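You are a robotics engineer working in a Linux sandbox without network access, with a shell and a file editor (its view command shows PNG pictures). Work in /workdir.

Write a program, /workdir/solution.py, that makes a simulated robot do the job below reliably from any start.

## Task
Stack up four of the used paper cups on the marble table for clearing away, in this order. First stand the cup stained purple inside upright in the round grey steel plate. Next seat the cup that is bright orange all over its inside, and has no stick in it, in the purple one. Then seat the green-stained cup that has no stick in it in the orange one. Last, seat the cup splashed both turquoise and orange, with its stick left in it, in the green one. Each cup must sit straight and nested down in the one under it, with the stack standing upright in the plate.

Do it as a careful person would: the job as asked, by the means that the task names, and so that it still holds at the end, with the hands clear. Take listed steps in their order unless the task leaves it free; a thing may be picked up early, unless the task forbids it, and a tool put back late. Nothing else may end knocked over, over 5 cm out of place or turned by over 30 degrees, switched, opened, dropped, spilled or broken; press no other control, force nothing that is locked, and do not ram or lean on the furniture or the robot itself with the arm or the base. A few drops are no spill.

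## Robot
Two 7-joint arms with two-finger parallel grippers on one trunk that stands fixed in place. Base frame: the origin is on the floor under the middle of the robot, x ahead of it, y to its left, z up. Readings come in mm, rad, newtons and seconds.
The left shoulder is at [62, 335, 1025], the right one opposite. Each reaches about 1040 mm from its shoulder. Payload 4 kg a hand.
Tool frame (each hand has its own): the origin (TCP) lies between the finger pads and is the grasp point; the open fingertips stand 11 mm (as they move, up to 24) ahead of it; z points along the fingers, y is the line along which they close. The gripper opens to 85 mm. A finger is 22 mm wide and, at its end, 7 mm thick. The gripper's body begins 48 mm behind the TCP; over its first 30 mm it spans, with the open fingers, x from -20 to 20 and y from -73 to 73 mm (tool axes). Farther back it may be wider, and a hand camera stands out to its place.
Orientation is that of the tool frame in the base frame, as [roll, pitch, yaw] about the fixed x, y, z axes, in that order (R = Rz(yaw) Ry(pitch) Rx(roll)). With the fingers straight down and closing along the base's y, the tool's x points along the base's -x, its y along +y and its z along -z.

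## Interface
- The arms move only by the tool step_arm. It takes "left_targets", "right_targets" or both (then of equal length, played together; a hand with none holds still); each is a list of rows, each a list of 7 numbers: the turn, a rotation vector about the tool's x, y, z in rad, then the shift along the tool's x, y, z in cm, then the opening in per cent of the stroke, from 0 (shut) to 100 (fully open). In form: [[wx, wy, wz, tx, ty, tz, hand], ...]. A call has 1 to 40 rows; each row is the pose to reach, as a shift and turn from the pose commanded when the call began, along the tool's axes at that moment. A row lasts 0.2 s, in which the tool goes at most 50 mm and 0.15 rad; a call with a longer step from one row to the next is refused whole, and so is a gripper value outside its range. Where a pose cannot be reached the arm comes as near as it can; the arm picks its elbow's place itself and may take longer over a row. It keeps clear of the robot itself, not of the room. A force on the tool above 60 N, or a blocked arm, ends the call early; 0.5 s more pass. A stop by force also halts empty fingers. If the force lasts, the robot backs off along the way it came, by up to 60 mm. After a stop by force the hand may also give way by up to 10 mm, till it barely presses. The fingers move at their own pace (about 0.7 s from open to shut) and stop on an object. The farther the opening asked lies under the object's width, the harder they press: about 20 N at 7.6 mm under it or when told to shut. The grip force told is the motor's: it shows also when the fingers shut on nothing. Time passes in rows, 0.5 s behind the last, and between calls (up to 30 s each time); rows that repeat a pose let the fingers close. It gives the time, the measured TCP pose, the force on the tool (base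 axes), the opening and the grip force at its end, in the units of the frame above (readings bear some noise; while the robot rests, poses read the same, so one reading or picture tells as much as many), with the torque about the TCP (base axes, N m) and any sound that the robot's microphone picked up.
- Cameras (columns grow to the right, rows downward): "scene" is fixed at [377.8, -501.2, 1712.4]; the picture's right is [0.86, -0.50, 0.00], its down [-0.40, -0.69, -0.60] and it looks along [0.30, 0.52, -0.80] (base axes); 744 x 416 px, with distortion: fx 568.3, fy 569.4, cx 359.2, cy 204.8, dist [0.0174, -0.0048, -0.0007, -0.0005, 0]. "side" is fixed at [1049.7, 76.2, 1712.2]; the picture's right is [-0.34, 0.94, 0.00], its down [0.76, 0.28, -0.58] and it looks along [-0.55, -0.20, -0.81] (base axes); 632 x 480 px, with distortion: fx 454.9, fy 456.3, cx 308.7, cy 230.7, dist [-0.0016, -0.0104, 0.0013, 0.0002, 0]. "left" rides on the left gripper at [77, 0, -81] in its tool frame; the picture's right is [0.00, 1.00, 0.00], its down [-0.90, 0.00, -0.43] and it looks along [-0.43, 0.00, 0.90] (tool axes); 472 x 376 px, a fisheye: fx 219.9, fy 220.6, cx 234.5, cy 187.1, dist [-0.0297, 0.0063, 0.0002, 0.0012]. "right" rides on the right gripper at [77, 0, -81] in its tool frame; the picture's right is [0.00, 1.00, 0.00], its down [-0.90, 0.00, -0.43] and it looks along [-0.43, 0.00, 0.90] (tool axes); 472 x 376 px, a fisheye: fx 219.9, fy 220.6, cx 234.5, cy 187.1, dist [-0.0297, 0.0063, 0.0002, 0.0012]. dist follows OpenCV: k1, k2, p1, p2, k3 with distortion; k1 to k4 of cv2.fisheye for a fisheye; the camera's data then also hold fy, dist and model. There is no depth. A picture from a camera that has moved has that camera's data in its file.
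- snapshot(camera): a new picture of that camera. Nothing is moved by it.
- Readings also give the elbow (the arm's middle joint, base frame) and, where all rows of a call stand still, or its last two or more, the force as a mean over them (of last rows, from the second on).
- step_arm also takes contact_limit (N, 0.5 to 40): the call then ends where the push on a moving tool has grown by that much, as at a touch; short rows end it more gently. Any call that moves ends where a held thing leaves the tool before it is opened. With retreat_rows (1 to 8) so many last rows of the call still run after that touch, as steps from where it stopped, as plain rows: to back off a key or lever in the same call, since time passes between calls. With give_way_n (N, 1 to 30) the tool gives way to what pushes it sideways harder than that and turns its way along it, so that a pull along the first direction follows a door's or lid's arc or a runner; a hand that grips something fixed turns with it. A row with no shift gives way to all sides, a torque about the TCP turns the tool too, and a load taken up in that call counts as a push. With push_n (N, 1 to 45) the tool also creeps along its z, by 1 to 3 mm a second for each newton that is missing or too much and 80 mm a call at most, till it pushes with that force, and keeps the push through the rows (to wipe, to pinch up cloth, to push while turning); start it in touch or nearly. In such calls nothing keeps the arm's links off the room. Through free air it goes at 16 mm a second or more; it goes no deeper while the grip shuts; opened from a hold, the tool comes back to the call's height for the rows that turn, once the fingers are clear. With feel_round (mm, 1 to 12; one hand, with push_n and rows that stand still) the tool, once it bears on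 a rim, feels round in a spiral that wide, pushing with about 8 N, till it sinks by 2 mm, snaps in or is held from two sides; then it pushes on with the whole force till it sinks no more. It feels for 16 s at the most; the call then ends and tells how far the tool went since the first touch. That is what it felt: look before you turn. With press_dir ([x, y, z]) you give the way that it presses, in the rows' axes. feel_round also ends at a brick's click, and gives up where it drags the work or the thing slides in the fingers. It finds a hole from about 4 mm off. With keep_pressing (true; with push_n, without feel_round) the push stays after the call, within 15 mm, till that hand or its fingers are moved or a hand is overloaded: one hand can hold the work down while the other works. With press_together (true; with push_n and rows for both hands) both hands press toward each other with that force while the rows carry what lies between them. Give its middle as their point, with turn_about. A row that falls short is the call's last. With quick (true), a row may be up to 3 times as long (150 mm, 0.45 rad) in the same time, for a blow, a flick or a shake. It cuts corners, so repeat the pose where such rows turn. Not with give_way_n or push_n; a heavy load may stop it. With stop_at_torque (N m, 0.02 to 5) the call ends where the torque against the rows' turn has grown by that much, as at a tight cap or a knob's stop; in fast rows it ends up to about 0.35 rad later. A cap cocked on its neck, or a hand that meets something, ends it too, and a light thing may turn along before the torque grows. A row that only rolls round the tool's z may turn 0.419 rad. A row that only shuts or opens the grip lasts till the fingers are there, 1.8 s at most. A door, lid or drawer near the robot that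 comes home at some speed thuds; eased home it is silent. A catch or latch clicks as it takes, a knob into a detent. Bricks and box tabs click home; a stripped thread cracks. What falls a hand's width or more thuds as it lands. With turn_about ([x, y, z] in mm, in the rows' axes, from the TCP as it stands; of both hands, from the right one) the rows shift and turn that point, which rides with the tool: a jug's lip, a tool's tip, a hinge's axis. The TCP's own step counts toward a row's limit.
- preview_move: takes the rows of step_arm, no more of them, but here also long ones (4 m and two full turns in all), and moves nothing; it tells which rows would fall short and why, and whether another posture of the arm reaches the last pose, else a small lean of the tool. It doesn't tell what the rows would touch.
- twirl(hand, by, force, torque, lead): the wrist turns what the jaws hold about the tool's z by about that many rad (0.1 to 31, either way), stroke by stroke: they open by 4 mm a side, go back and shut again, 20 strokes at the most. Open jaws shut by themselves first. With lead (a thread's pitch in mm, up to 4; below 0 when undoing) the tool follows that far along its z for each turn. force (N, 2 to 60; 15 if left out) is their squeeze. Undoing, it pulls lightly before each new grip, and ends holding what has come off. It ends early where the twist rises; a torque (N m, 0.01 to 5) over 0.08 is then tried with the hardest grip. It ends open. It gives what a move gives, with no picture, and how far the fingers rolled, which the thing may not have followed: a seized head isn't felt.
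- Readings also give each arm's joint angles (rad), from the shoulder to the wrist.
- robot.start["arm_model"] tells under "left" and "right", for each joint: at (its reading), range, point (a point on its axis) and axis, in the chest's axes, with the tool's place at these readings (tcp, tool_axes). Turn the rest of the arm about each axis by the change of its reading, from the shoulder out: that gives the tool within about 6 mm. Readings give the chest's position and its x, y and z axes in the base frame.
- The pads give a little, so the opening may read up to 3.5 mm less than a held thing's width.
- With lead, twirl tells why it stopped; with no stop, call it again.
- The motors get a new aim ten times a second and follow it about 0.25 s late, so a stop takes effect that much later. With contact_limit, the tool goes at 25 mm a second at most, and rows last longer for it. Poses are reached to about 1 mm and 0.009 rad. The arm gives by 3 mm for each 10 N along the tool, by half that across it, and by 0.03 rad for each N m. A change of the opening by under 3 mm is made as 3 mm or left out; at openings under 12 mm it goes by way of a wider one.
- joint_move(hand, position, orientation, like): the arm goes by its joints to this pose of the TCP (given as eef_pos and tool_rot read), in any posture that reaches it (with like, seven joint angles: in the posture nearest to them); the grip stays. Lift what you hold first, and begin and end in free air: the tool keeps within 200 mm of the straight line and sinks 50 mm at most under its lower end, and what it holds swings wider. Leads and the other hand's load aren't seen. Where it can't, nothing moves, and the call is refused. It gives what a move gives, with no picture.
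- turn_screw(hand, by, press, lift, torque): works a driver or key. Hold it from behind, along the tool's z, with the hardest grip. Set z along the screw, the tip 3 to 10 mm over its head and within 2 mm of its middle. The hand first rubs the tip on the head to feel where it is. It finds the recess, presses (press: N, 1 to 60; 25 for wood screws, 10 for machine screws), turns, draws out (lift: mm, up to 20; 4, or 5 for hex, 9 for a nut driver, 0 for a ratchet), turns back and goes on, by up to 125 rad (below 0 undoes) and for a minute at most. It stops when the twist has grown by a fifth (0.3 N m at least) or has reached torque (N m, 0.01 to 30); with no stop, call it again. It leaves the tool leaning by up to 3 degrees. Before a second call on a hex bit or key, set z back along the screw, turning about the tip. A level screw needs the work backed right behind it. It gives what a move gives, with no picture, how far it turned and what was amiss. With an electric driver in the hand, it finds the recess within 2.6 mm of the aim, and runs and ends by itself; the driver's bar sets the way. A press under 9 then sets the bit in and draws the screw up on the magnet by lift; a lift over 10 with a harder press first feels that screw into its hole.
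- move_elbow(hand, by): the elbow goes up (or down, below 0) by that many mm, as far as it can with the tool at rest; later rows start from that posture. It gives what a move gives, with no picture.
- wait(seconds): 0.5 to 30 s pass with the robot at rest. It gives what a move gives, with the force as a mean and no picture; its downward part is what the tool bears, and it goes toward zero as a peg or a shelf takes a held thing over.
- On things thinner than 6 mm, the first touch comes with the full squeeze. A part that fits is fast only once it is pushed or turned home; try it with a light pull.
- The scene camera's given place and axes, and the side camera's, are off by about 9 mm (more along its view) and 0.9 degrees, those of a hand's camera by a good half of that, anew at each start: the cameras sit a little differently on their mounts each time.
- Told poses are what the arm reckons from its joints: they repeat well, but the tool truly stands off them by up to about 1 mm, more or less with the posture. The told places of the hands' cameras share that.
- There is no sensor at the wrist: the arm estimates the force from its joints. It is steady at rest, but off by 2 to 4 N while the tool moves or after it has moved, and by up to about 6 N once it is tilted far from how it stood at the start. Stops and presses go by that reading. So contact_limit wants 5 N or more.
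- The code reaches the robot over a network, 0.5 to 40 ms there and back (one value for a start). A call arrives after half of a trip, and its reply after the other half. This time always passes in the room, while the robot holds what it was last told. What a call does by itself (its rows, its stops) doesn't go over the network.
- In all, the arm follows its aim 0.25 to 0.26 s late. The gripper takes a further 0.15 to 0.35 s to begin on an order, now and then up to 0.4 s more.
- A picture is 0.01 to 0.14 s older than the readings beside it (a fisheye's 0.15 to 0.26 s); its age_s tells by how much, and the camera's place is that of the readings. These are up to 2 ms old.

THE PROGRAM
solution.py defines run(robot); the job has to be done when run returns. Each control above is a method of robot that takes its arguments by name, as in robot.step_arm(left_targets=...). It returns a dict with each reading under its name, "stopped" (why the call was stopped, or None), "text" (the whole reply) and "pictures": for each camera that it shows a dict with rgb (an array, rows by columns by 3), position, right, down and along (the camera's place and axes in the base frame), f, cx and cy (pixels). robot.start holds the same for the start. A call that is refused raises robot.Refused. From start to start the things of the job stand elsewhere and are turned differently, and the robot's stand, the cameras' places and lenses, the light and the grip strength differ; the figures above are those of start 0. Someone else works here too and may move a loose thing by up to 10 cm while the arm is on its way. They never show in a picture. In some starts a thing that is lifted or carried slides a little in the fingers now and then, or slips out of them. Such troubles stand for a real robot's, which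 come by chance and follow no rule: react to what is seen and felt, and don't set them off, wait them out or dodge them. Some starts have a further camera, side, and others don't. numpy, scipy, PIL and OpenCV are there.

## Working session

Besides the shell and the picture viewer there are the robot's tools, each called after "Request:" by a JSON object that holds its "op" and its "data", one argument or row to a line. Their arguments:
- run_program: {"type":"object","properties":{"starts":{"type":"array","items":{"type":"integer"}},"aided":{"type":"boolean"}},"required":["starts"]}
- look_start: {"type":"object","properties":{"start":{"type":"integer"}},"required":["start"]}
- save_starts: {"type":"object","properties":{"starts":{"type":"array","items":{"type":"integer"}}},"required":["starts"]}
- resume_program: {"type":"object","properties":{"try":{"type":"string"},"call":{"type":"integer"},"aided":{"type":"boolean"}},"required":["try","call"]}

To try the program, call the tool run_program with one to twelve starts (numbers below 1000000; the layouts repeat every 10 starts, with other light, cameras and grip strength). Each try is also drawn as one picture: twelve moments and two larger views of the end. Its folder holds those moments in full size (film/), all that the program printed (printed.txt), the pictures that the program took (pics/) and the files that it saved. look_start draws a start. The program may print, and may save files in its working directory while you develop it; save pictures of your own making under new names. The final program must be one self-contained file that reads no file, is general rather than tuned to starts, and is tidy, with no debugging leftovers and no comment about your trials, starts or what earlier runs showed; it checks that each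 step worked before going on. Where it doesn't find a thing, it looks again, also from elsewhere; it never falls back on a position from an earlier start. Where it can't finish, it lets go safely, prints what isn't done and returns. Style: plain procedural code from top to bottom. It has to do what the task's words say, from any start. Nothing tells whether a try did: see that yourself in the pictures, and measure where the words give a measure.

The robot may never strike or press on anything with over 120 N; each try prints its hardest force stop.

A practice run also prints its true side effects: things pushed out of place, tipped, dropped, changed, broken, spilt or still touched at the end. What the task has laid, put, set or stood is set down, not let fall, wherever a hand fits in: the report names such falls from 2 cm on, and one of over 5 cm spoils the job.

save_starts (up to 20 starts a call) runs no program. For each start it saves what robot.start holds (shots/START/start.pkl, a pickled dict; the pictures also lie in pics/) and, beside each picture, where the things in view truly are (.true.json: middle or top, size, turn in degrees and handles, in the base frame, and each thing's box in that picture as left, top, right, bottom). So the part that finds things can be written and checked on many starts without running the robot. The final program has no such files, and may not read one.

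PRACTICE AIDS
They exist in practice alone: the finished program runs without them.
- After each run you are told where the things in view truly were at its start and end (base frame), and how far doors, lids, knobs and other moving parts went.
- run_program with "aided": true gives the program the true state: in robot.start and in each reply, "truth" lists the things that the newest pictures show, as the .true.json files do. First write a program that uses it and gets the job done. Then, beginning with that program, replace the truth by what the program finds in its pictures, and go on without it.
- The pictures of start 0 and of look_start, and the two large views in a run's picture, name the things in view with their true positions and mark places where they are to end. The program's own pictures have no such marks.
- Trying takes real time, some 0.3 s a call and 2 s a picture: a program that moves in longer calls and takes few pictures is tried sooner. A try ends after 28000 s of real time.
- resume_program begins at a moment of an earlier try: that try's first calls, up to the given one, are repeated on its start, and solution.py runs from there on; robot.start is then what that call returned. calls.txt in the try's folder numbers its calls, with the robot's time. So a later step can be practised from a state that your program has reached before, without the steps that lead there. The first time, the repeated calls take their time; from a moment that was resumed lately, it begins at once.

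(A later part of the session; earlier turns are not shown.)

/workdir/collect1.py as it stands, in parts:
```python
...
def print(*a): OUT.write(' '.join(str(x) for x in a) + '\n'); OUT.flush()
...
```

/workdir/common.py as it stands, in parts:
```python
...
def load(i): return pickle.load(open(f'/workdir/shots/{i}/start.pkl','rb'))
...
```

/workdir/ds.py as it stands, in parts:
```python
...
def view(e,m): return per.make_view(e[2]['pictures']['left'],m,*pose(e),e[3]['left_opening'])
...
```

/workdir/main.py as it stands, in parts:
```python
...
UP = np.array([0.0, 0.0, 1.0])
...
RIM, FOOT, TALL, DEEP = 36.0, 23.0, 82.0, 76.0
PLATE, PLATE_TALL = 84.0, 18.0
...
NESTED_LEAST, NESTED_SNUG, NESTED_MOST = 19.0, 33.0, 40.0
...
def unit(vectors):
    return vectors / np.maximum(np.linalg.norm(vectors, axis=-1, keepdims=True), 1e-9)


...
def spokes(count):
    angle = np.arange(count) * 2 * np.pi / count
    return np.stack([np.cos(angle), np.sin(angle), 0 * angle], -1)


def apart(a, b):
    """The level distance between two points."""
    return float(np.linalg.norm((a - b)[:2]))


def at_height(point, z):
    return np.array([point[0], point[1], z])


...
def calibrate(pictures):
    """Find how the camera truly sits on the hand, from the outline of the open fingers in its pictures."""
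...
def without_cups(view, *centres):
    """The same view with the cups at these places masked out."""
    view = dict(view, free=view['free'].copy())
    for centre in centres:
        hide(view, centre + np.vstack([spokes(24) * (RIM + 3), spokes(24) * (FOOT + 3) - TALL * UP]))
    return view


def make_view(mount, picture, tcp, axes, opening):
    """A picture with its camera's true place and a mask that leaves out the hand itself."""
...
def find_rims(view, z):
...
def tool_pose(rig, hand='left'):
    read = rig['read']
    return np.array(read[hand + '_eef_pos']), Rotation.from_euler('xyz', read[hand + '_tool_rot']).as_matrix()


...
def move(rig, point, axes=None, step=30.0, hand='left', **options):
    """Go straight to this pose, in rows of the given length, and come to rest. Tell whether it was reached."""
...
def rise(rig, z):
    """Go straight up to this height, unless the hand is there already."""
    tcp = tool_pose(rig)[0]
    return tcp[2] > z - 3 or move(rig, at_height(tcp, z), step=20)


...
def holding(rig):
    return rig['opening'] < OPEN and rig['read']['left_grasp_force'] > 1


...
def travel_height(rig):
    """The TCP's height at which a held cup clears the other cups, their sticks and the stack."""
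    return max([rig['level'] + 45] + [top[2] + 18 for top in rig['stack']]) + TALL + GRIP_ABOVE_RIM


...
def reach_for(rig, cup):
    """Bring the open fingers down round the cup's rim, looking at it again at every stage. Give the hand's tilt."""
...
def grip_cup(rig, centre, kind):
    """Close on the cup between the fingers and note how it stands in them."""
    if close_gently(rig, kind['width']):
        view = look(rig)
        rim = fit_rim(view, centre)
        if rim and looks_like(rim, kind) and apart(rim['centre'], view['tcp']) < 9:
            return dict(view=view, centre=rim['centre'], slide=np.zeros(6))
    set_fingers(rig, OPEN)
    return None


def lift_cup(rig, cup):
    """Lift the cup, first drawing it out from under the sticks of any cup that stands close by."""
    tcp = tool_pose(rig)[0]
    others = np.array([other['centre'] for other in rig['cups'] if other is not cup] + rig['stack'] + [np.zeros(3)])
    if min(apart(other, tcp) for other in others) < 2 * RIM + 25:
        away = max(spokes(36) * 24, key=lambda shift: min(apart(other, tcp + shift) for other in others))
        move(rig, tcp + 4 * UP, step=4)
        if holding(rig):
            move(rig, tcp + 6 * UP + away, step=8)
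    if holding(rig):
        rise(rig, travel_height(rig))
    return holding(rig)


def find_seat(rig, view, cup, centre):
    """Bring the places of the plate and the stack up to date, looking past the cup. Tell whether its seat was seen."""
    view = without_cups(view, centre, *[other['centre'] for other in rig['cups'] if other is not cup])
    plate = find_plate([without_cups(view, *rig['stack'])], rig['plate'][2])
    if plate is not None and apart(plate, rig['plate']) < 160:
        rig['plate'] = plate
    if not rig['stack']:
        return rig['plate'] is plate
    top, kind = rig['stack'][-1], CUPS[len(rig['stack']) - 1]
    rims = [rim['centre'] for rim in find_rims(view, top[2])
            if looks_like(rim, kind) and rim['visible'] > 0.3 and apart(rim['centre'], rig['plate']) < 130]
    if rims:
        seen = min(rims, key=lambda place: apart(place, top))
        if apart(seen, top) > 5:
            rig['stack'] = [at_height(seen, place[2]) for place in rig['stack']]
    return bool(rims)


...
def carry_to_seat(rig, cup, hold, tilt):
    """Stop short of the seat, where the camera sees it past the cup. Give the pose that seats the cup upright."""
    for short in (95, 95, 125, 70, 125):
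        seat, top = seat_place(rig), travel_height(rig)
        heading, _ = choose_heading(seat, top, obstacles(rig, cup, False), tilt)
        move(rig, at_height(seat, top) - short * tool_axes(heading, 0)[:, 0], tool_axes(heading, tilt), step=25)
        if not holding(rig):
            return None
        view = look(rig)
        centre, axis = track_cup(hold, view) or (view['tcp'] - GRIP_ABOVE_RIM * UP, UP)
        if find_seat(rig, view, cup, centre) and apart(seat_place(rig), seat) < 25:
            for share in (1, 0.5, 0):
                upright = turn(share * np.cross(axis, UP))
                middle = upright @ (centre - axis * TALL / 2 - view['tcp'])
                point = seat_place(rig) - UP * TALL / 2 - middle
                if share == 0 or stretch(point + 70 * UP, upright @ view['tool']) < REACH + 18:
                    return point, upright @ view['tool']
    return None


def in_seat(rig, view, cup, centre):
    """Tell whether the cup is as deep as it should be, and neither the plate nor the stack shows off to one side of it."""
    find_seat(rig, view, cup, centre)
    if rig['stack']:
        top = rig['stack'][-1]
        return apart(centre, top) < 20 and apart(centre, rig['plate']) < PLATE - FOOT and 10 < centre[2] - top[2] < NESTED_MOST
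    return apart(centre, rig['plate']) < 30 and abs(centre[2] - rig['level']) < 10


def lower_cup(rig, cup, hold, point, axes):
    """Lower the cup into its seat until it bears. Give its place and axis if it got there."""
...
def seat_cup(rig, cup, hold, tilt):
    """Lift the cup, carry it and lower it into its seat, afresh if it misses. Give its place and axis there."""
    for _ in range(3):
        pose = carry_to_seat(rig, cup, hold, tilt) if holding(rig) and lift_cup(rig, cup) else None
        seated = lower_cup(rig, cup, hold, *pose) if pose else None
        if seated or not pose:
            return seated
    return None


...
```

Request:
{"op": "run_program", "data": {
  "starts": [51,52,53,55,57],
  "aided": true
}}

```text
start 51: the program ran to its end; ended at 147 s after 102 calls; force stops 0; side effects: none; picture: runs/013_start51/film.png
truly, at the start (base frame, mm): purple-stained paper cup middle [743.0, 17.0, 892.0], turned -90.0 degrees; steel plate middle [698.0, 211.0, 860.0], turned -24.0 degrees; orange-stained paper cup middle [543.0, -146.0, 892.0], turned 88.0 degrees; cup purple top [743.0, 16.0, 856.0], turned -90.0 degrees; mint-stained paper cup middle [625.0, -35.0, 892.0], turned -160.0 degrees; cup orange top [543.0, -146.0, 856.0], turned 88.0 degrees; two-tone paper cup middle [520.0, 60.0, 892.0], turned -90.0 degrees; cup front top [625.0, -35.0, 857.0], turned -160.0 degrees; mint-stained stirring stick middle [522.0, 45.0, 910.0], turned -60.0 degrees
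truly, at the end (base frame, mm): purple-stained paper cup middle [700.0, 213.0, 895.0], turned -77.0 degrees; steel plate middle [698.0, 211.0, 860.0], turned -24.0 degrees; orange-stained paper cup middle [699.0, 213.0, 918.0], turned 120.0 degrees; cup purple top [700.0, 212.0, 859.0], turned -77.0 degrees; mint-stained paper cup middle [700.0, 212.0, 947.0], turned -133.0 degrees; cup orange top [700.0, 213.0, 883.0], turned 120.0 degrees; two-tone paper cup middle [700.0, 212.0, 972.0], turned -69.0 degrees; cup front top [700.0, 212.0, 912.0], turned -133.0 degrees; mint-stained stirring stick middle [707.0, 198.0, 990.0], turned -41.0 degrees; clear bottle cap middle [910.0, 178.0, 957.0], turned -90.0 degrees; peach-stained stirring stick middle [892.0, 87.0, 930.0], turned 78.0 degrees; clear bottle middle [910.0, 178.0, 906.0], turned -90.0 degrees; scale tare button middle [644.0, 415.0, 869.0], slid to -0.0 (shut 0.0, open 2.0); marbled stirring stick middle [791.0, -24.0, 906.0], turned 157.0 degrees; white-tipped stirring stick middle [804.0, -16.0, 896.0], turned 142.0 degrees; pink-stained paper cup middle [803.0, -24.0, 892.0], turned -90.0 degrees
truly, parts that move: scale tare button slides from 0 (shut) to 2 (open) mm: -0 at the start, -0 to -0 on the way, -0 at the end
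All four cups are nested in the plate.

start 52: the program ran to its end; ended at 254 s after 161 calls; force stops 0; side effects: cup orange tipped; picture: runs/013_start52/film.png
truly, at the start (base frame, mm): purple-stained paper cup middle [693.0, 17.0, 892.0], turned -90.0 degrees; steel plate middle [552.0, 270.0, 860.0], turned -9.0 degrees; orange-stained paper cup middle [516.0, -130.0, 892.0], turned 51.0 degrees; cup purple top [693.0, 16.0, 856.0], turned -90.0 degrees; mint-stained paper cup middle [595.0, -16.0, 892.0], turned -90.0 degrees; cup orange top [516.0, -130.0, 856.0], turned 51.0 degrees; two-tone paper cup middle [470.0, 60.0, 892.0], turned -90.0 degrees; cup front top [594.0, -16.0, 857.0], turned -90.0 degrees; mint-stained stirring stick middle [472.0, 45.0, 910.0], turned -60.0 degrees
truly, at the end (base frame, mm): purple-stained paper cup middle [554.0, 271.0, 895.0], turned -72.0 degrees; steel plate middle [553.0, 271.0, 860.0], turned -10.0 degrees; orange-stained paper cup middle [681.0, 187.0, 881.0], turned 58.0 degrees; cup purple top [554.0, 271.0, 859.0], turned -72.0 degrees; mint-stained paper cup middle [595.0, -16.0, 892.0], turned -90.0 degrees; cup orange top [652.0, 206.0, 876.0], turned 58.0 degrees; two-tone paper cup middle [470.0, 60.0, 892.0], turned -90.0 degrees; cup front top [594.0, -16.0, 857.0], turned -90.0 degrees; cream-stained stirring stick middle [709.0, -115.0, 903.0], turned 179.0 degrees; pink coaster mould middle [710.0, -340.0, 857.0], turned -90.0 degrees; yellow-stained stirring stick middle [775.0, -121.0, 929.0], turned -83.0 degrees; cream-stained paper cup middle [721.0, -120.0, 892.0], turned -90.0 degrees; blue coaster mould middle [710.0, -470.0, 857.0], turned -90.0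 degrees; broken stirring stick middle [781.0, -106.0, 893.0], turned 179.0 degrees; split stirring stick middle [782.0, -99.0, 899.0], turned 161.0 degrees; yellow-stained paper cup middle [792.0, -95.0, 892.0], turned -90.0 degrees
truly, parts that move: scale tare button slides from 0 (shut) to 2 (open) mm: -0 at the start, -0 to -0 on the way, -0 at the end; acrylic pump slides from 0 (shut) to 13 (open) mm: -0 at the start, -0 to -0 on the way, -0 at the end
Not stacked: orange cup, green cup, turquoise and orange cup.

start 53: the program ran to its end; ended at 200 s after 128 calls; force stops 0; side effects: none; picture: runs/013_start53/film.png
truly, at the start (base frame, mm): purple-stained paper cup middle [743.0, 17.0, 892.0], turned -90.0 degrees; steel plate middle [528.0, 226.0, 860.0], turned 157.0 degrees; orange-stained paper cup middle [587.0, -245.0, 892.0], turned 164.0 degrees; cup purple top [743.0, 16.0, 856.0], turned -90.0 degrees; mint-stained paper cup middle [623.0, -47.0, 892.0], turned -1.0 degrees; cup orange top [587.0, -245.0, 856.0], turned 164.0 degrees; two-tone paper cup middle [520.0, 60.0, 892.0], turned -90.0 degrees; cup front top [623.0, -47.0, 857.0], turned -1.0 degrees; mint-stained stirring stick middle [522.0, 45.0, 910.0], turned -60.0 degrees; scale tare button middle [644.0, 415.0, 869.0], slid to -0.0 (shut 0.0, open 2.0); marbled stirring stick middle [791.0, -24.0, 906.0], turned 157.0 degrees; cream-stained stirring stick middle [759.0, -115.0, 903.0], turned 179.0 degrees
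truly, at the end (base frame, mm): purple-stained paper cup middle [505.0, 232.0, 895.0], turned -141.0 degrees; steel plate middle [528.0, 226.0, 860.0], turned 157.0 degrees; orange-stained paper cup middle [504.0, 232.0, 920.0], turned 135.0 degrees; cup purple top [505.0, 232.0, 859.0], turned -141.0 degrees; mint-stained paper cup middle [505.0, 232.0, 951.0], turned -37.0 degrees; cup orange top [504.0, 232.0, 885.0], turned 135.0 degrees; two-tone paper cup middle [506.0, 232.0, 975.0], turned -72.0 degrees; cup front top [505.0, 233.0, 916.0], turned -37.0 degrees; mint-stained stirring stick middle [512.0, 217.0, 993.0], turned -46.0 degrees; scale tare button middle [644.0, 415.0, 869.0], slid to -0.0 (shut 0.0, open 2.0); scale middle [730.0, 470.0, 859.0], turned -90.0 degrees; clear bottle cap middle [910.0, 178.0, 957.0], turned -90.0 degrees; marbled stirring stick middle [791.0, -24.0, 906.0], turned 157.0 degrees; white-tipped stirring stick middle [804.0, -16.0, 896.0], turned 142.0 degrees
truly, parts that move: scale tare button slides from 0 (shut) to 2 (open) mm: -0 at the start, -0 to -0 on the way, -0 at the end
All four cups are nested in the plate.

start 55: the program ran to its end; ended at 221 s after 141 calls; force stops 0; side effects: none; picture: runs/013_start55/film.png
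truly, at the start (base frame, mm): purple-stained paper cup middle [743.0, -33.0, 892.0], turned -90.0 degrees; steel plate middle [687.0, 136.0, 860.0], turned -86.0 degrees; orange-stained paper cup middle [592.0, -229.0, 892.0], turned -87.0 degrees; cup purple top [743.0, -34.0, 856.0], turned -90.0 degrees; mint-stained paper cup middle [634.0, -87.0, 892.0], turned -124.0 degrees; cup orange top [592.0, -228.0, 856.0], turned -87.0 degrees; two-tone paper cup middle [520.0, 10.0, 892.0], turned -90.0 degrees; cup front top [634.0, -87.0, 857.0], turned -124.0 degrees; mint-stained stirring stick middle [522.0, -5.0, 910.0], turned -60.0 degrees
truly, at the end (base frame, mm): purple-stained paper cup middle [683.0, 136.0, 895.0], turned -84.0 degrees; steel plate middle [686.0, 136.0, 860.0], turned -86.0 degrees; orange-stained paper cup middle [683.0, 136.0, 921.0], turned -58.0 degrees; cup purple top [683.0, 135.0, 859.0], turned -84.0 degrees; mint-stained paper cup middle [682.0, 136.0, 949.0], turned -94.0 degrees; cup orange top [683.0, 136.0, 886.0], turned -58.0 degrees; two-tone paper cup middle [681.0, 136.0, 975.0], turned -76.0 degrees; cup front top [682.0, 135.0, 914.0], turned -94.0 degrees; mint-stained stirring stick middle [687.0, 122.0, 993.0], turned -44.0 degrees; clear bottle cap middle [910.0, 128.0, 957.0], turned -90.0 degrees; peach-stained stirring stick middle [892.0, 37.0, 930.0], turned 78.0 degrees; marbled stirring stick middle [791.0, -74.0, 906.0], turned 157.0 degrees; clear bottle middle [910.0, 128.0, 906.0], turned -90.0 degrees; white-tipped stirring stick middle [804.0, -66.0, 896.0], turned 142.0 degrees; pink-stained paper cup middle [803.0, -74.0, 892.0], turned -90.0 degrees; scale tare button middle [644.0, 365.0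, 869.0], slid to -0.0 (shut 0.0, open 2.0)
truly, parts that move: scale tare button slides from 0 (shut) to 2 (open) mm: -0 at the start, -0 to -0 on the way, -0 at the end
All four cups are nested in the plate.

start 57: the program ran to its end; ended at 225 s after 146 calls; force stops 0; side effects: none; picture: runs/013_start57/film.png
truly, at the start (base frame, mm): purple-stained paper cup middle [743.0, -33.0, 892.0], turned -90.0 degrees; steel plate middle [726.0, 197.0, 860.0], turned -124.0 degrees; orange-stained paper cup middle [668.0, -191.0, 892.0], turned 102.0 degrees; cup purple top [743.0, -34.0, 856.0], turned -90.0 degrees; mint-stained paper cup middle [625.0, -44.0, 892.0], turned -61.0 degrees; cup orange top [668.0, -191.0, 856.0], turned 102.0 degrees; two-tone paper cup middle [520.0, 10.0, 892.0], turned -90.0 degrees; cup front top [625.0, -44.0, 857.0], turned -61.0 degrees; mint-stained stirring stick middle [522.0, -5.0, 910.0], turned -60.0 degrees; scale tare button middle [644.0, 365.0, 869.0], slid to -0.0 (shut 0.0, open 2.0)
truly, at the end (base frame, mm): purple-stained paper cup middle [725.0, 192.0, 895.0], turned -77.0 degrees; steel plate middle [726.0, 195.0, 860.0], turned -125.0 degrees; orange-stained paper cup middle [725.0, 192.0, 921.0], turned 131.0 degrees; cup purple top [725.0, 192.0, 859.0], turned -77.0 degrees; mint-stained paper cup middle [726.0, 192.0, 949.0], turned -49.0 degrees; cup orange top [725.0, 192.0, 886.0], turned 131.0 degrees; two-tone paper cup middle [726.0, 191.0, 973.0], turned -67.0 degrees; cup front top [726.0, 192.0, 915.0], turned -49.0 degrees; mint-stained stirring stick middle [733.0, 178.0, 991.0], turned -36.0 degrees; clear bottle cap middle [910.0, 128.0, 957.0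], turned -90.0 degrees; peach-stained stirring stick middle [892.0, 37.0, 930.0], turned 78.0 degrees; clear bottle middle [910.0, 128.0, 906.0], turned -90.0 degrees; scale tare button middle [644.0, 365.0, 869.0], slid to -0.0 (shut 0.0, open 2.0); scale middle [730.0, 420.0, 859.0], turned -90.0 degrees; marbled stirring stick middle [791.0, -74.0, 906.0], turned 157.0 degrees; white-tipped stirring stick middle [804.0, -66.0, 896.0], turned 142.0 degrees
truly, parts that move: scale tare button slides from 0 (shut) to 2 (open) mm: -0 at the start, -0 to -0 on the way, -0 at the end
All four cups are nested in the plate.
```

```bash
cd /workdir && python rep.py 013; grep -A32 "belief shift" runs/013_start52/out.txt | cut -c1-150 | sed -n '34,68p'; echo; grep -A22 "> carry_to_seat" runs/013_start53/out.txt | cut -c1-150 | sed -n '25,50p'
```

```text
start51 plate 3 pitch [23, 29, 25] off 1 tilt [0, 0, 1, 1] est [24, 30, 24] grip<=10 {'aim': 1, 'noseat': 3}
start52 plate 1 pitch [-14, 11, 0] off 220 tilt [0, 83, 0, 0] est [] grip<=10 {'retry': 6, 'unseen': 1, 'aim': -1, 'noseat': 2, 'ease': 1, 'surv': 5}
start53 plate 24 pitch [25, 31, 24] off 1 tilt [0, 0, 1, 2] est [26, 29, 26] grip<=12 {'retry': 1, 'aim': 2, 'left': 1, 'stop': 3, 'noseat': 11, 'short': 5}
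start55 plate 3 pitch [26, 28, 26] off 1 tilt [0, 1, 1, 1] est [26, 27, 26] grip<=11 {'stop': 1, 'noseat': 6, 'short': 1}
start57 plate 3 pitch [26, 28, 24] off 1 tilt [0, 0, 1, 0] est [25, 29, 25] grip<=10 {'aim': 1, 'stop': 1, 'noseat': 6, 'short': 1}
--
  !! belief shift
  > lower_cup
    #56 step_ 95s [623.8, 211.0, 1062.7] Fz 0.5 op 71.3 9.8 
    #57 step_ 96s [624.0, 211.9, 1031.2] Fz 2.9 op 71.3 9.7 
    #58 step_ 101s [623.8, 212.5, 957.7] Fz 1.4 op 71.3 9.9 
    #59 snap pur [554, 271, 895] t0 | ora [623, 213, 915] t1 | min [595, -16, 892] t0 | two [470, 60, 892] t0 | ste [553, 271, 860] t0
    < track_cup ([624.1, 212.6, 953.0] [0.0, -0.0, 1.0]) 
    #60 step_ 103s [624.4, 211.2, 952.8] Fz 4.2 op 71.3 10.0 
    #61 snap pur [554, 271, 895] t0 | ora [624, 212, 910] t0 | min [595, -16, 892] t0 | two [470, 60, 892] t0 | ste [553, 271, 860] t0
    < track_cup ([624.7, 211.3, 948.3] [0.0, -0.0, 1.0]) 
    < find_plate None 
    < find_seat False plate [621.3, 211.3, 866.2] stack ([624.1, 211.8, 933.9]) level 930.2
    < in_seat True 
  < lower_cup ([624.7, 211.3, 948.3] [0.0, -0.0, 1.0]) 
  > let_go
    #62 step_ 105s [623.3, 211.2, 950.6] Fz 1.6 op 85.3 0.0 
    #63 snap pur [554, 271, 895] t0 | ora [629, 207, 908] t10 | min [595, -16, 892] t0 | two [470, 60, 892] t0 | ste [553, 271, 860] t0
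    < track_cup ([636.8, 202.8, 946.7] [0.16, -0.11, 0.98]) 
  < let_go ([636.8, 202.8, 946.7] [0.16, -0.11, 0.98]) 
  > ease_in
    #64 step_ 107s [623.4, 211.5, 976.8] Fz 0.0 op 85.3 0.1 
    #65 step_ 108s [636.7, 202.4, 976.6] Fz 0.5 op 85.3 0.1 
    #66 step_ 110s [636.9, 202.7, 950.3] Fz 2.7 op 85.3 0.0 
    > grip_cup
      #67 step_ 111s [636.9, 202.7, 950.3] Fz 2.7 op 67.3 0.1 
      #68 wait 112s [636.9, 202.7, 950.3] Fz 2.7 op 67.3 0.1 
      #69 step_ 114s [636.9, 202.7, 950.3] Fz 2.7 op 64.4 0.1 
      #70 wait 115s [636.9, 202.7, 950.3] Fz 2.7 op 64.4 0.2 
      #71 step_ 116s [636.9, 202.7, 950.3] Fz 2.7 op 61.2 0.0 
      #72 wait 117s [636.9, 202.7, 950.3] Fz 2.7 op 61.2 0.1 
      #73 step_ 118s [636.9, 202.7, 950.3] Fz 2.6 op 85.3 0.0 
    < grip_cup None 
  < ease_in [636.8, 202.8, 946.7] 

  > carry_to_seat
    #45 step_ 76s [538.7, -91.1, 1061.0] Fz 2.1 op 66.8 0.1 STOP stopped in row 7 (left hand): the held thing left the tool; the commanded pose is now
    < move False 
  < carry_to_seat None 
  > after_slip
    #46 step_ 77s [538.7, -91.2, 1061.2] Fz 1.8 op 85.3 0.0 
  < after_slip None 
< stack_cup False 
> stack_cup
  > reach_for
    < grip_axes (-0.29 0.90) 
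    #47 step_ 79s [538.2, -91.3, 1061.1] Fz 1.7 op 85.3 0.1 
    #48 snap pur [526, 228, 895] t0 | ora [554, -139, 892] t0 | min [623, -47, 892] t0 | two [520, 60, 892] t0 | ste [528, 226, 860] t0
    < find_again True [554.0, -138.2, 929.9]
    < grip_axes (-0.59 0.90) 
    #49 step_ 81s [554.9, -138.1, 1060.2] Fz 1.5 op 85.3 0.1 
    #50 snap pur [526, 228, 895] t0 | ora [554, -139, 892] t0 | min [623, -47, 892] t0 | two [520, 60, 892] t0 | ste [528, 226, 860] t0
    < find_again True [554.3, -138.9, 929.9]
    #51 step_ 83s [553.9, -138.8, 966.7] Fz 1.8 op 85.3 0.1 
    #52 snap pur [526, 228, 895] t0 | ora [554, -139, 892] t0 | min [623, -47, 892] t0 | two [520, 60, 892] t0 | ste [528, 226, 860] t0
    < find_again True [554.6, -139.0, 929.9]
    #53 step_ 86s [554.9, -139.0, 933.5] Fz 2.6 op 85.3 0.1 
    #54 snap pur [526, 228, 895] t0 | ora [554, -139, 892] t0 | min [623, -47, 892] t0 | two [520, 60, 892] t0 | ste [528, 226, 860] t0
--
  > carry_to_seat
    #59 step_ 97s [434.1, 249.9, 1060.6] Fz 1.7 op 71.5 11.6 
```

```bash
cd /workdir && grep -v "find_again\|grip_axes" runs/013_start53/out.txt | cut -c1-140 | awk '/> carry_to_seat/{p=1} /> let_go/{p=0} /after_slip/{p=0} p' | grep -v "^  [<>]" | sed 's/| ste.*//' | head -70
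```

```text
    #24 step_ 45s [432.8, 246.2, 1060.9] Fz 0.2 op 70.5 7.8 
    #25 snap pur [435, 249, 1020] t4 | ora [587, -245, 892] t0 | min [623, -47, 892] t0 | two [520, 60, 892] t0 
    < track_cup ([433.0, 246.7, 1057.6] [-0.02, -0.06, 1.0]) 
    < find_plate [525.4, 227.5, 865.9] 
    < find_seat True plate [525.4, 227.5, 865.9] stack () level 929.9
    #26 step_ 48s [525.1, 227.8, 1061.2] Fz 1.0 op 70.5 7.6 
    #27 step_ 49s [525.2, 227.2, 1006.4] Fz 0.7 op 70.5 7.8 
    #28 step_ 54s [525.6, 227.3, 936.0] Fz 6.0 op 70.7 8.9 
    #29 snap pur [526, 228, 895] t0 | ora [587, -245, 892] t0 | min [623, -47, 892] t0 | two [520, 60, 892] t0 
    < track_cup ([525.6, 227.7, 932.8] [0.0, 0.01, 1.0]) 
    < find_plate [525.1, 225.4, 865.9] 
    < find_seat True plate [525.1, 225.4, 865.9] stack () level 929.9
    < in_seat True 
    #45 step_ 76s [538.7, -91.1, 1061.0] Fz 2.1 op 66.8 0.1 STOP stopped in row 7 (left hand): the held thing left the tool; the commanded p
    < move False 
    #59 step_ 97s [434.1, 249.9, 1060.6] Fz 1.7 op 71.5 11.6 
    #60 snap pur [526, 228, 895] t0 | ora [434, 249, 1018] t0 | min [623, -47, 892] t0 | two [520, 60, 892] t0 
    < track_cup ([434.4, 250.2, 1057.1] [-0.0, 0.01, 1.0]) 
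    < find_plate None 
    < find_seat False plate [527.7, 226.8, 865.9] stack ([525.4, 228.4, 933.8]) level 929.9
    #61 step_ 99s [432.7, 249.8, 1060.8] Fz 0.9 op 71.5 11.5 
    #62 snap pur [526, 228, 895] t0 | ora [432, 250, 1018] t0 | min [623, -47, 892] t0 | two [520, 60, 892] t0 
    < track_cup ([432.9, 250.1, 1057.1] [0.0, 0.0, 1.0]) 
    < find_plate None 
    < find_seat False plate [527.7, 226.8, 865.9] stack ([525.4, 228.4, 933.8]) level 929.9
    #63 step_ 101s [404.3, 255.9, 1060.6] Fz 0.5 op 71.5 11.2 
    #64 snap pur [526, 228, 895] t0 | ora [404, 256, 1018] t0 | min [623, -47, 892] t0 | two [520, 60, 892] t0 
    < track_cup ([404.5, 256.2, 1057.1] [0.0, 0.0, 1.0]) 
    < find_plate None 
    < find_seat True plate [527.7, 226.8, 865.9] stack ([525.4, 228.4, 933.8]) level 929.9
    #65 step_ 104s [525.1, 229.2, 1061.1] Fz 2.1 op 71.5 11.3 
    #66 step_ 106s [525.3, 228.7, 1029.4] Fz 1.6 op 71.5 11.4 
    #67 step_ 110s [525.7, 230.2, 969.3] Fz 2.0 op 71.5 11.3 
    < move False 
    #68 snap pur [526, 229, 895] t0 | ora [526, 230, 926] t0 | min [623, -47, 892] t0 | two [520, 60, 892] t0 
    < track_cup ([526.0, 230.5, 965.6] [-0.0, 0.01, 1.0]) 
    < find_plate None 
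    < find_seat False plate [527.7, 226.8, 865.9] stack ([525.4, 228.4, 933.8]) level 929.9
    < in_seat True 
    #84 step_ 138s [433.8, 249.3, 1063.2] Fz 1.9 op 73.3 10.2 
    #85 snap pur [526, 229, 895] t0 | ora [525, 228, 920] t1 | min [433, 249, 1020] t1 | two [520, 60, 892] t0 
    < track_cup ([433.5, 249.3, 1058.6] [-0.01, 0.0, 1.0]) 
    < find_plate None 
    < find_seat True plate [528.1, 226.1, 865.9] stack ([527.2, 229.1, 933.8] [527.2, 229.1, 959.8]) level 929.9
    #86 step_ 141s [528.1, 229.4, 1063.0] Fz 1.1 op 73.3 10.0 
    #87 step_ 142s [527.3, 229.5, 1055.7] Fz 0.2 op 73.3 10.0 
    #88 step_ 145s [528.6, 229.0, 1020.6] Fz 1.4 op 72.0 8.0 STOP stopped in row 12 (left hand): the force on the tool changed by as much as
    < move False 
    #89 snap pur [523, 233, 898] t9 | ora [526, 234, 922] t10 | min [532, 233, 986] t10 | two [520, 60, 892] t0 
    < track_cup ([527.6, 229.6, 1023.0] [-0.15, -0.11, 0.98]) 
    < find_plate None 
    < find_seat False plate [528.1, 226.1, 865.9] stack ([527.2, 229.1, 933.8] [527.2, 229.1, 959.8]) level 929.9
    < in_seat False 
    #90 step_ 147s [527.4, 228.9, 1023.7] Fz 1.0 op 72.0 8.4 
    #91 step_ 149s [552.2, 225.2, 1026.9] Fz 2.0 op 72.0 8.4 
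    #92 step_ 150s [552.8, 224.7, 1064.0] Fz 2.4 op 72.0 8.1 
    #93 step_ 152s [434.2, 250.4, 1064.3] Fz 2.1 op 72.0 8.0 
    #94 snap pur [504, 234, 895] t0 | ora [504, 234, 919] t0 | min [438, 255, 1029] t11 | two [520, 60, 892] t0 
    < track_cup ([433.2, 251.0, 1066.4] [-0.15, -0.1, 0.98]) 
    < find_plate None 
    < find_seat False plate [528.1, 226.1, 865.9] stack ([527.2, 229.1, 933.8] [527.2, 229.1, 959.8]) level 929.9
    #95 step_ 154s [434.2, 250.4, 1064.1] Fz 2.1 op 72.0 8.3 
    #96 snap pur [504, 234, 895] t0 | ora [504, 234, 919] t0 | min [438, 255, 1029] t11 | two [520, 60, 892] t0 
    < track_cup ([433.2, 251.0, 1066.2] [-0.15, -0.11, 0.98]) 
    < find_plate None 
    < find_seat False plate [528.1, 226.1, 865.9] stack ([527.2, 229.1, 933.8] [527.2, 229.1, 959.8]) level 929.9
    #97 step_ 156s [406.0, 256.5, 1063.3] Fz 1.3 op 72.0 8.0 
    #98 snap pur [504, 234, 895] t0 | ora [504, 234, 919] t0 | min [409, 261, 1028] t10 | two [520, 60, 892] t0 
    < track_cup ([405.0, 257.1, 1065.5] [-0.15, -0.09, 0.98]) 
    < find_plate None 
```

```bash
cd /workdir && cat > align.py <<'E'
import glob,re,sys,numpy as np
N=['pur','ora','min','two']
def snap(l): return {k:np.array(eval(v)) for k,v in re.findall(r'(\w+) (\[.*?\]) t',l)}
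E=[];P={1:[],2:[],3:[]};Z=[]
for r in sorted(sum((glob.glob('runs/%s_*'%a) for a in sys.argv[1:]),[])):
    t=open(r+'/out.txt').read(); out=[]
    tilts=re.findall(r'< reach_for ([\d.]+)',t)
    for m in re.finditer(r'> carry_to_seat\n.*\n(.*snap.*)\n +< track_cup \((\[.*?\]) (\[.*?\]).*\n.*\n +< find_seat True plate \S+ \S+ \S+ stack \((.+)\) level.*\n.*\n.*\n((?:.*\n){3,9}?).*< lower_cup \((\[.*?\])',t):
        T=snap(m.group(1)); c,ax=np.array(eval(m.group(2))),np.array(eval(m.group(3)))
        st=[np.array(eval(x)) for x in re.findall(r'\[.*?\]',m.group(4))]; k=len(st)
        e_seat=(st[-1]-T[N[k-1]])[:2]; e_cup=(c-41*ax-T[N[k]])[:2]
        T2=snap([l for l in m.group(5).split('\n') if 'snap' in l][-1])
        E.append(np.r_[e_seat,e_cup,e_seat-e_cup,(T2['pur']-T['pur'])[:2]]); P[k].append(round(eval(m.group(6))[2]-st[-1][2],1))
        out.append('%s>%s'%((e_seat-e_cup).round().astype(int),(T2['pur']-T['pur'])[:2].astype(int)))
    print(r[9:],' '.join(tilts),*out)
E=np.array(E); print('mean',E.mean(0).round(1),'\nstd',E.std(0).round(1))
for k in P: print(k,sorted(P[k]))
E
python align.py 009 011
```

```text
start36 0.61 0.63 0.45 0.45 [0 0]>[0 0] [-1  1]>[-1  0] [ 0 -1]>[0 0]
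start37 0.49 0.57 0.45 0.45 [-1  0]>[0 0] [1 1]>[0 0] [1 1]>[0 0]
start38 0.55 0.49 0.45 0.45 [-1  1]>[0 2] [ 0 -1]>[1 0] [1 0]>[1 0]
start39 0.55 0.47 0.45 0.45 [0 1]>[1 1] [-1  0]>[-1  0] [ 3 -3]>[ 4 -2]
start40 0.71 0.69 0.51 0.53 [ 0 -2]>[ 1 -1] [0 2]>[1 1] [-1 -1]>[0 0]
start41 0.45 0.45 0.45 0.45 0.45 [ 0 -1]>[ 1 -2] [2 0]>[0 0] [2 0]>[1 0]
start42 0.45 0.45 0.45 0.45 0.45 [-1  1]>[0 0] [-1  1]>[1 1] [1 0]>[2 4]
start43 0.45 0.51 0.45 0.45 [ 1 -1]>[ 2 -1] [0 2]>[0 0] [2 0]>[0 0]
start44 0.57 0.53 0.45 0.45 [-1  0]>[-1 -1] [0 0]>[1 0] [ 2 -1]>[ 1 -1]
start45 0.49 0.49 0.45 0.45 [1 0]>[2 0] [-1  0]>[ 0 -1] [ 4 -2]>[ 3 -1]
start46 0.61 0.63 0.45 0.45 [1 0]>[1 1] [1 1]>[1 0] [ 0 -1]>[1 1]
start47 0.49 0.57 0.45 0.45 [ 1 -1]>[ 2 -1] [0 0]>[0 1] [ 2 -1]>[2 0]
start48 0.55 0.49 0.45 0.45 [-1  1]>[0 1] [ 0 -1]>[0 0] [0 0]>[ 1 -1]
start49 0.55 0.47 0.45 0.45 [1 1]>[2 1] [-2  0]>[ 0 -1] [1 1]>[0 0]
start50 0.69 0.69 0.51 0.53 [-1 -2]>[ 1 -1] [1 1]>[1 0] [0 0]>[0 0]
start51 0.45 0.45 0.45 0.45 [-1  0]>[0 0] [0 1]>[0 0] [0 0]>[1 0]
start52 0.45 0.45 0.45 0.45 [-1  0]>[0 0] [1 2]>[0 1] [1 0]>[1 0]
start53 0.45 0.51 0.45 0.45 [0 0]>[1 0] [0 1]>[-1  0] [-1  2]>[0 3]
start54 0.57 0.53 0.45 0.45 [-2  0]>[-1  0] [ 0 -1]>[0 0] [1 0]>[ 0 -1]
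start55 0.49 0.49 0.45 0.45 [0 0]>[1 1] [ 0 -2]>[1 0] [ 1 -1]>[0 0]
start56 0.61 0.45 0.45 0.45 [ 1 -1]>[2 0] [0 1]>[0 0] [ 1 -1]>[0 0]
start57 0.49 0.57 0.45 0.45 [-1 -1]>[ 1 -1] [0 1]>[0 1] [ 2 -3]>[ 3 -3]
start58 0.55 0.49 0.45 0.45 [0 2]>[-2  6] [-1  0]>[1 0] [ 1 -1]>[ 0 -2]
start59 0.55 0.45 0.45 0.45 [0 0]>[1 0] [0 0]>[ 0 -1] [1 0]>[1 0]
mean [ 0.4  0.4  0.1  0.4  0.2 -0.   0.6  0.1] 
std [0.7 0.7 0.8 0.9 1.1 1.1 1.  1.2]
1 [np.float64(20.0), np.float64(20.2), np.float64(20.2), np.float64(20.8), np.float64(21.4), np.float64(21.6), np.float64(21.7), np.float64(21.7), np.float64(21.7), np.float64(21.8), np.float64(21.8), np.float64(21.8), np.float64(21.9), np.float64(22.2), np.float64(22.3), np.float64(22.3), np.float64(22.6), np.float64(22.9), np.float64(23.2), np.float64(23.3), np.float64(23.5), np.float64(23.8), np.float64(23.8), np.float64(24.5)]
2 [np.float64(25.1), np.float64(26.2), np.float64(26.3), np.float64(26.4), np.float64(26.6), np.float64(27.1), np.float64(27.7), np.float64(27.7), np.float64(27.9), np.float64(28.0), np.float64(28.0), np.float64(28.1), np.float64(28.1), np.float64(28.2), np.float64(28.4), np.float64(28.7), np.float64(28.7), np.float64(29.1), np.float64(29.5), np.float64(30.1), np.float64(30.2), np.float64(30.2), np.float64(31.2), np.float64(32.2)]
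3 [np.float64(23.1), np.float64(23.2), np.float64(23.4), np.float64(23.9), np.float64(23.9), np.float64(24.1), np.float64(24.1), np.float64(24.2), np.float64(24.4), np.float64(24.4), np.float64(24.4), np.float64(24.4), np.float64(24.7), np.float64(24.9), np.float64(24.9), np.float64(25.1), np.float64(25.1), np.float64(25.3), np.float64(25.4), np.float64(25.7), np.float64(25.9), np.float64(26.0), np.float64(26.4), np.float64(26.4)]
```

```bash
cd /workdir && for s in 009_start39 009_start45 011_start57; do awk '/> stack_cup/{n++} n>=3' runs/$s/out.txt | sed 's/pur.*| min/min/; s/| ste.*//' | cut -c1-170 | awk '/> let_go/{p=1} /> stack_cup/{if(p)q=1;p=0} p||q' | grep -v "^  [<>] [^cg]\|find_plate\|wait" | head -32 | grep -v "step_.*op 8[45]\|^ *>"; echo; done
```

```text
    #76 snap min [778, 238, 946] t0 | two [570, 60, 892] t0 
    < track_cup ([778.5, 238.5, 985.0] [-0.0, 0.0, 1.0]) 
    #78 snap min [778, 238, 946] t0 | two [570, 60, 892] t0 
  < check_top True plate [778.2, 238.2, 865.3] stack ([778.9, 238.7, 933.9] [778.9, 238.7, 957.0] [778.9, 238.7, 985.0]) level 929.3
< stack_cup True 
    < grip_axes (-0.49 0.45) 
    #81 snap min [778, 238, 946] t0 | two [570, 60, 892] t0 
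    < find_again True [568.6, 61.8, 929.3]
    #83 snap min [778, 238, 946] t0 | two [570, 60, 892] t0 
    < find_again True [568.4, 62.3, 929.3]
    #85 snap min [778, 238, 946] t0 | two [570, 60, 892] t0 
    < find_again True [570.2, 61.3, 929.3]
    #86 step_ 136s [568.6, 61.8, 933.1] Fz -0.1 op 74.4 0.0 
    #87 step_ 137s [568.6, 61.8, 933.1] Fz -0.1 op 71.2 0.1 
    #88 step_ 139s [568.5, 61.8, 933.6] Fz 0.4 op 69.6 7.3 
    #90 snap min [778, 238, 946] t0 | two [570, 60, 892] t0 
  < grip_cup {[569.6, 65.0, 929.3]} 
    #91 step_ 142s [568.5, 62.6, 1088.2] Fz -0.9 op 69.6 7.3 
    #92 step_ 145s [685.3, 250.7, 1089.3] Fz -0.4 op 69.6 7.6 
    #93 snap min [778, 238, 946] t0 | two [687, 250, 1048] t0 
    < track_cup ([685.0, 254.1, 1085.1] [-0.0, 0.0, 1.0]) 
    < find_seat True plate [783.4, 235.7, 865.3] stack ([778.9, 238.7, 933.9] [778.9, 238.7, 957.0] [778.9, 238.7, 985.0]) level 929.3

    #79 snap min [688, 135, 948] t1 | two [520, 10, 892] t0 
    < track_cup ([689.1, 136.8, 987.9] [-0.01, 0.03, 1.0]) 
    #81 snap min [688, 135, 948] t1 | two [520, 10, 892] t0 
  < check_top True plate [686.7, 137.9, 867.5] stack ([689.3, 136.5, 935.3] [689.3, 136.5, 958.2] [689.3, 136.5, 987.9]) level 931.5
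< stack_cup True 
    < grip_axes (-0.62 0.45) 
    #84 snap min [688, 135, 948] t1 | two [520, 10, 892] t0 
    < find_again True [518.8, 11.3, 931.5]
    #86 snap min [688, 135, 948] t1 | two [520, 10, 892] t0 
    < find_again True [518.6, 11.3, 931.5]
    #88 snap min [688, 135, 948] t1 | two [520, 10, 892] t0 
    < find_again True [519.5, 11.3, 931.5]
    #89 step_ 136s [518.3, 11.1, 935.2] Fz -0.7 op 74.0 0.2 
    #90 step_ 138s [518.3, 11.1, 935.2] Fz -0.7 op 70.8 0.2 
    #91 step_ 139s [518.3, 11.2, 935.5] Fz -0.2 op 70.0 5.1 
    #93 snap min [688, 135, 948] t1 | two [520, 10, 892] t0 
  < grip_cup {[518.9, 13.3, 931.5]} 
    #94 step_ 142s [518.4, 11.1, 1091.8] Fz -2.8 op 70.0 5.5 
    #95 step_ 145s [598.2, 164.7, 1092.4] Fz -1.5 op 70.0 4.8 
    #96 snap min [688, 135, 948] t1 | two [601, 164, 1048] t0 
    < track_cup ([597.9, 167.0, 1088.1] [-0.01, -0.0, 1.0]) 
    < find_seat True plate [688.7, 135.2, 867.5] stack ([689.3, 136.5, 935.3] [689.3, 136.5, 958.2] [689.3, 136.5, 987.9]) level 931.5

    #72 snap min [727, 197, 952] t1 | two [520, 10, 892] t0 
    < track_cup ([727.4, 197.1, 991.9] [-0.01, -0.0, 1.0]) 
    #74 snap min [727, 197, 952] t1 | two [520, 10, 892] t0 
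  < check_top True plate [724.7, 197.2, 867.3] stack ([727.3, 196.6, 934.9] [727.3, 196.6, 960.5] [727.3, 196.6, 991.9]) level 931.3
< stack_cup True 
    < grip_axes (-0.62 0.45) 
    #77 snap min [727, 197, 952] t1 | two [520, 10, 892] t0 
    < find_again True [518.9, 11.4, 931.3]
    #79 snap min [727, 197, 952] t1 | two [520, 10, 892] t0 
    < find_again True [518.5, 11.3, 931.3]
    #81 snap min [727, 197, 952] t1 | two [520, 10, 892] t0 
    < find_again True [519.7, 10.4, 931.3]
    #82 step_ 128s [518.7, 11.3, 935.7] Fz 2.4 op 69.5 6.7 
    #84 snap min [727, 197, 952] t1 | two [521, 10, 892] t0 
  < grip_cup {[520.3, 13.1, 931.3]} 
    #85 step_ 132s [518.0, 11.3, 1095.1] Fz 1.8 op 69.5 7.2 
    #86 step_ 135s [633.8, 216.1, 1096.1] Fz 1.1 op 69.5 7.0 
    #87 snap min [727, 197, 952] t1 | two [637, 216, 1052] t1 
    < track_cup ([634.4, 218.7, 1091.5] [-0.01, -0.0, 1.0]) 
    < find_seat True plate [737.7, 194.8, 867.3] stack ([727.3, 196.6, 934.9] [727.3, 196.6, 960.5] [727.3, 196.6, 991.9]) level 931.3
  < carry_to_seat ([726.8, 194.0, 1015.5] ..) 
    #88 step_ 137s [726.4, 194.3, 1096.0] Fz -0.6 op 69.5 6.4 
```

```bash
cd /workdir && cat > gerr.py <<'E'
import glob,re,sys,numpy as np
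N=['pur','ora','min','two']
def snap(l): return {k:np.array(eval(v)) for k,v in re.findall(r'(\w+) (\[.*?\]) t',l)}
R={k:[] for k in N}
for r in sorted(sum((glob.glob('runs/%s_*'%a) for a in sys.argv[1:]),[])):
    t=open(r+'/out.txt').read()
    for m in re.finditer(r'< grip_axes \((\S+) \S+\) \n(?:(?!.*grip_axes).*\n)*? +< find_again True (\[.*?\])\n +< reach_for.*\n +> grip_cup\n((?: +#\d+ [sw][ta].*\n)+)(.*snap.*)\n +< grip_cup \{(\[.*?\])',t):
        h=float(m.group(1)); A=np.array([[np.cos(h),np.sin(h)],[-np.sin(h),np.cos(h)]])
        pre=np.array(eval(m.group(2)))[:2]; tcp=np.array(eval(re.findall(r'\[.*?\]',m.group(3))[-1]))[:2]; T=snap(m.group(4)); g=np.array(eval(m.group(5)))[:2]
        k=min(T,key=lambda k:np.linalg.norm(T[k][:2]-tcp)); tr=T[k][:2]
        R[k].append(np.r_[A@(g-tr),A@(pre-tr),A@(tcp-tr)])
for k in R:
    a=np.array(R[k]); print(k,len(a),'grip,pre,tcp mean',a.mean(0).round(1),'std',a.std(0).round(1),'max',np.abs(a).max(0).round(1))
E
python gerr.py 008 009 011 012
```

```text
pur 33 grip,pre,tcp mean [-0.3  0.4 -0.4 -0.5 -0.5 -0.4] std [0.5 0.5 0.5 0.7 0.5 0.4] max [1.  1.6 1.1 1.8 1.6 1.1]
ora 36 grip,pre,tcp mean [ 0.3  0.5  0.1 -0.1 -0.1 -0.1] std [0.7 0.9 0.8 0.7 1.  0.6] max [1.5 2.4 1.8 2.5 1.9 2.2]
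min 33 grip,pre,tcp mean [0.4 0.1 0.2 0.1 0.2 0.1] std [0.4 0.5 0.4 0.7 0.5 0.5] max [1.3 0.9 0.9 1.5 1.6 1.2]
two 33 grip,pre,tcp mean [-0.7  0.6 -0.8 -0.1 -2.8  0. ] std [0.8 0.9 0.6 0.7 0.6 0.4] max [2.8 4.2 1.9 1.6 4.  1.1]
```

```bash
cd /workdir && cat > seen.py <<'E'
import glob,re,sys,pickle,numpy as np
import main as M
from scipy.spatial.transform import Rotation
def shot(e):
    n,cam,r,last,T=e
    return (r['pictures']['left'],np.array(last['left_eef_pos']),Rotation.from_euler('xyz',last['left_tool_rot']).as_matrix(),last['left_opening'])
N=['purple-stained paper cup','orange-stained paper cup','mint-stained paper cup','two-tone paper cup']
R={1:[],2:[],3:[]}
for r in sorted(sum((glob.glob('runs/%s_*'%a) for a in sys.argv[1:]),[])):
    L=pickle.load(open(r+'/log.pkl','rb')); t=open(r+'/out.txt').read(); by={e[0]:e for e in L}
    mount=M.calibrate([shot(e)[0] for e in L[:4]])
    for m in re.finditer(r'> carry_to_seat\n.*\n +#(\d+) snap.*\n +< track_cup \((\[.*?\]).*\n.*\n +< find_seat True plate \S+ \S+ \S+ stack \((.+)\) level',t):
        e=by[int(m.group(1))]; v=M.without_cups(M.make_view(mount,*shot(e)),np.array(eval(m.group(2))))
        st=[np.array(eval(x)) for x in re.findall(r'\[.*?\]',m.group(3))]; k=len(st); top=st[-1]
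        rim=min(M.find_rims(v,top[2]),key=lambda q:M.apart(q['centre'],top))
        tr=np.array(e[4][N[k-1]]['centre']); h=M.unit(v['tool'][:2,0]); A=np.array([h,[-h[1],h[0]]])
        R[k].append(np.r_[A@(rim['centre']-tr)[:2],A@(top-tr)[:2],rim['visible']])
for k in R:
    a=np.array(R[k]); print(k,len(a),'seen,top mean',a.mean(0).round(1),'std',a.std(0).round(1),'max',np.abs(a).max(0).round(1),a[:,4].min())
E
python seen.py 009 011
```

```text
1 24 seen,top mean [-0.2  0.3  0.1  0.5  0.9] std [1.1 0.5 0.5 0.5 0.1] max [1.9 1.2 1.2 1.7 1. ] 0.7444444444444445
2 24 seen,top mean [-0.2  0.2  0.4  0.4  1. ] std [0.8 1.  0.8 0.9 0. ] max [1.6 2.  2.2 2.2 1. ] 1.0
3 24 seen,top mean [-1.   0.3  0.3  0.4  1. ] std [0.6 0.7 0.7 0.7 0. ] max [2.  1.6 1.9 2.3 1. ] 0.9888888888888889
```

```bash
cd /workdir && python - <<'E'
s=open('main.py').read()
def rep(a,b):
    global s
    assert s.count(a)==1,a
    s=s.replace(a,b)
rep("""            return dict(view=view, centre=rim['centre'], slide=np.zeros(6))
""","""            across = view['tool'][:, 1]
            return dict(view=view, centre=centre - across * (across @ (centre - view['tcp'])), slide=np.zeros(6))
""")
rep('''"""Close on the cup between the fingers and note how it stands in them."""''','''"""Close on the cup between the fingers, which centres it between them, and note how it stands there."""''')
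rep("""    for short in (95, 95, 125, 70, 125):
""","""    for short in 55 + 90 * tilt + np.array([0, 0, 30, -25, 30]):
""")
rep("""        if apart(seen, top) > 5:
            rig['stack'] = [at_height(seen, place[2]) for place in rig['stack']]
""","""        middle = seen if apart(seen, top) > 4 else (seen + top) / 2
        rig['stack'] = [at_height(middle, place[2]) for place in rig['stack']]
""")
rep("""        top = rig['stack'][-1]
        return apart(centre, top) < 20 and apart(centre, rig['plate']) < PLATE - FOOT and 10 < centre[2] - top[2] < NESTED_MOST
""","""        top = rig['stack'][-1]
        return (apart(centre, top) < 20 and apart(centre, rig['plate']) < PLATE - FOOT
                and NESTED_LEAST - 2.5 < centre[2] - top[2] < NESTED_MOST)
""")
rep("""    for _ in range(3):
        pose = carry_to_seat(rig, cup, hold, tilt) if holding(rig) and lift_cup(rig, cup) else None
        seated = lower_cup(rig, cup, hold, *pose) if pose else None
""","""    draw_clear(rig, cup)
    for _ in range(3):
        pose = carry_to_seat(rig, cup, hold, tilt) if lift_cup(rig) else None
        seated = lower_cup(rig, cup, hold, *pose) if pose else None
""")
old=s[s.index("def lift_cup"):s.index("def find_seat")]
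new='''def draw_clear(rig, cup):
    """Draw the cup out from under the sticks of any cup that stands close by."""
    tcp = tool_pose(rig)[0]
    others = np.array([other['centre'] for other in rig['cups'] if other is not cup] + rig['stack'] + [np.zeros(3)])
    if min(apart(other, tcp) for other in others) < 2 * RIM + 25:
        away = max(spokes(36) * 24, key=lambda shift: min(apart(other, tcp + shift) for other in others))
        if move(rig, tcp + 4 * UP, step=4):
            move(rig, tcp + 6 * UP + away, step=8)


def lift_cup(rig):
    """Tell whether the cup came up high enough to be carried over the others."""
    if holding(rig):
        rise(rig, travel_height(rig))
    return holding(rig) and tool_pose(rig)[0][2] > travel_height(rig) - 15


'''
s=s.replace(old,new)
open('main.py','w').write(s)
E
cat main.py devtail.py > solution.py; cp main.py main_v3.py
```

```text
(no output)
```

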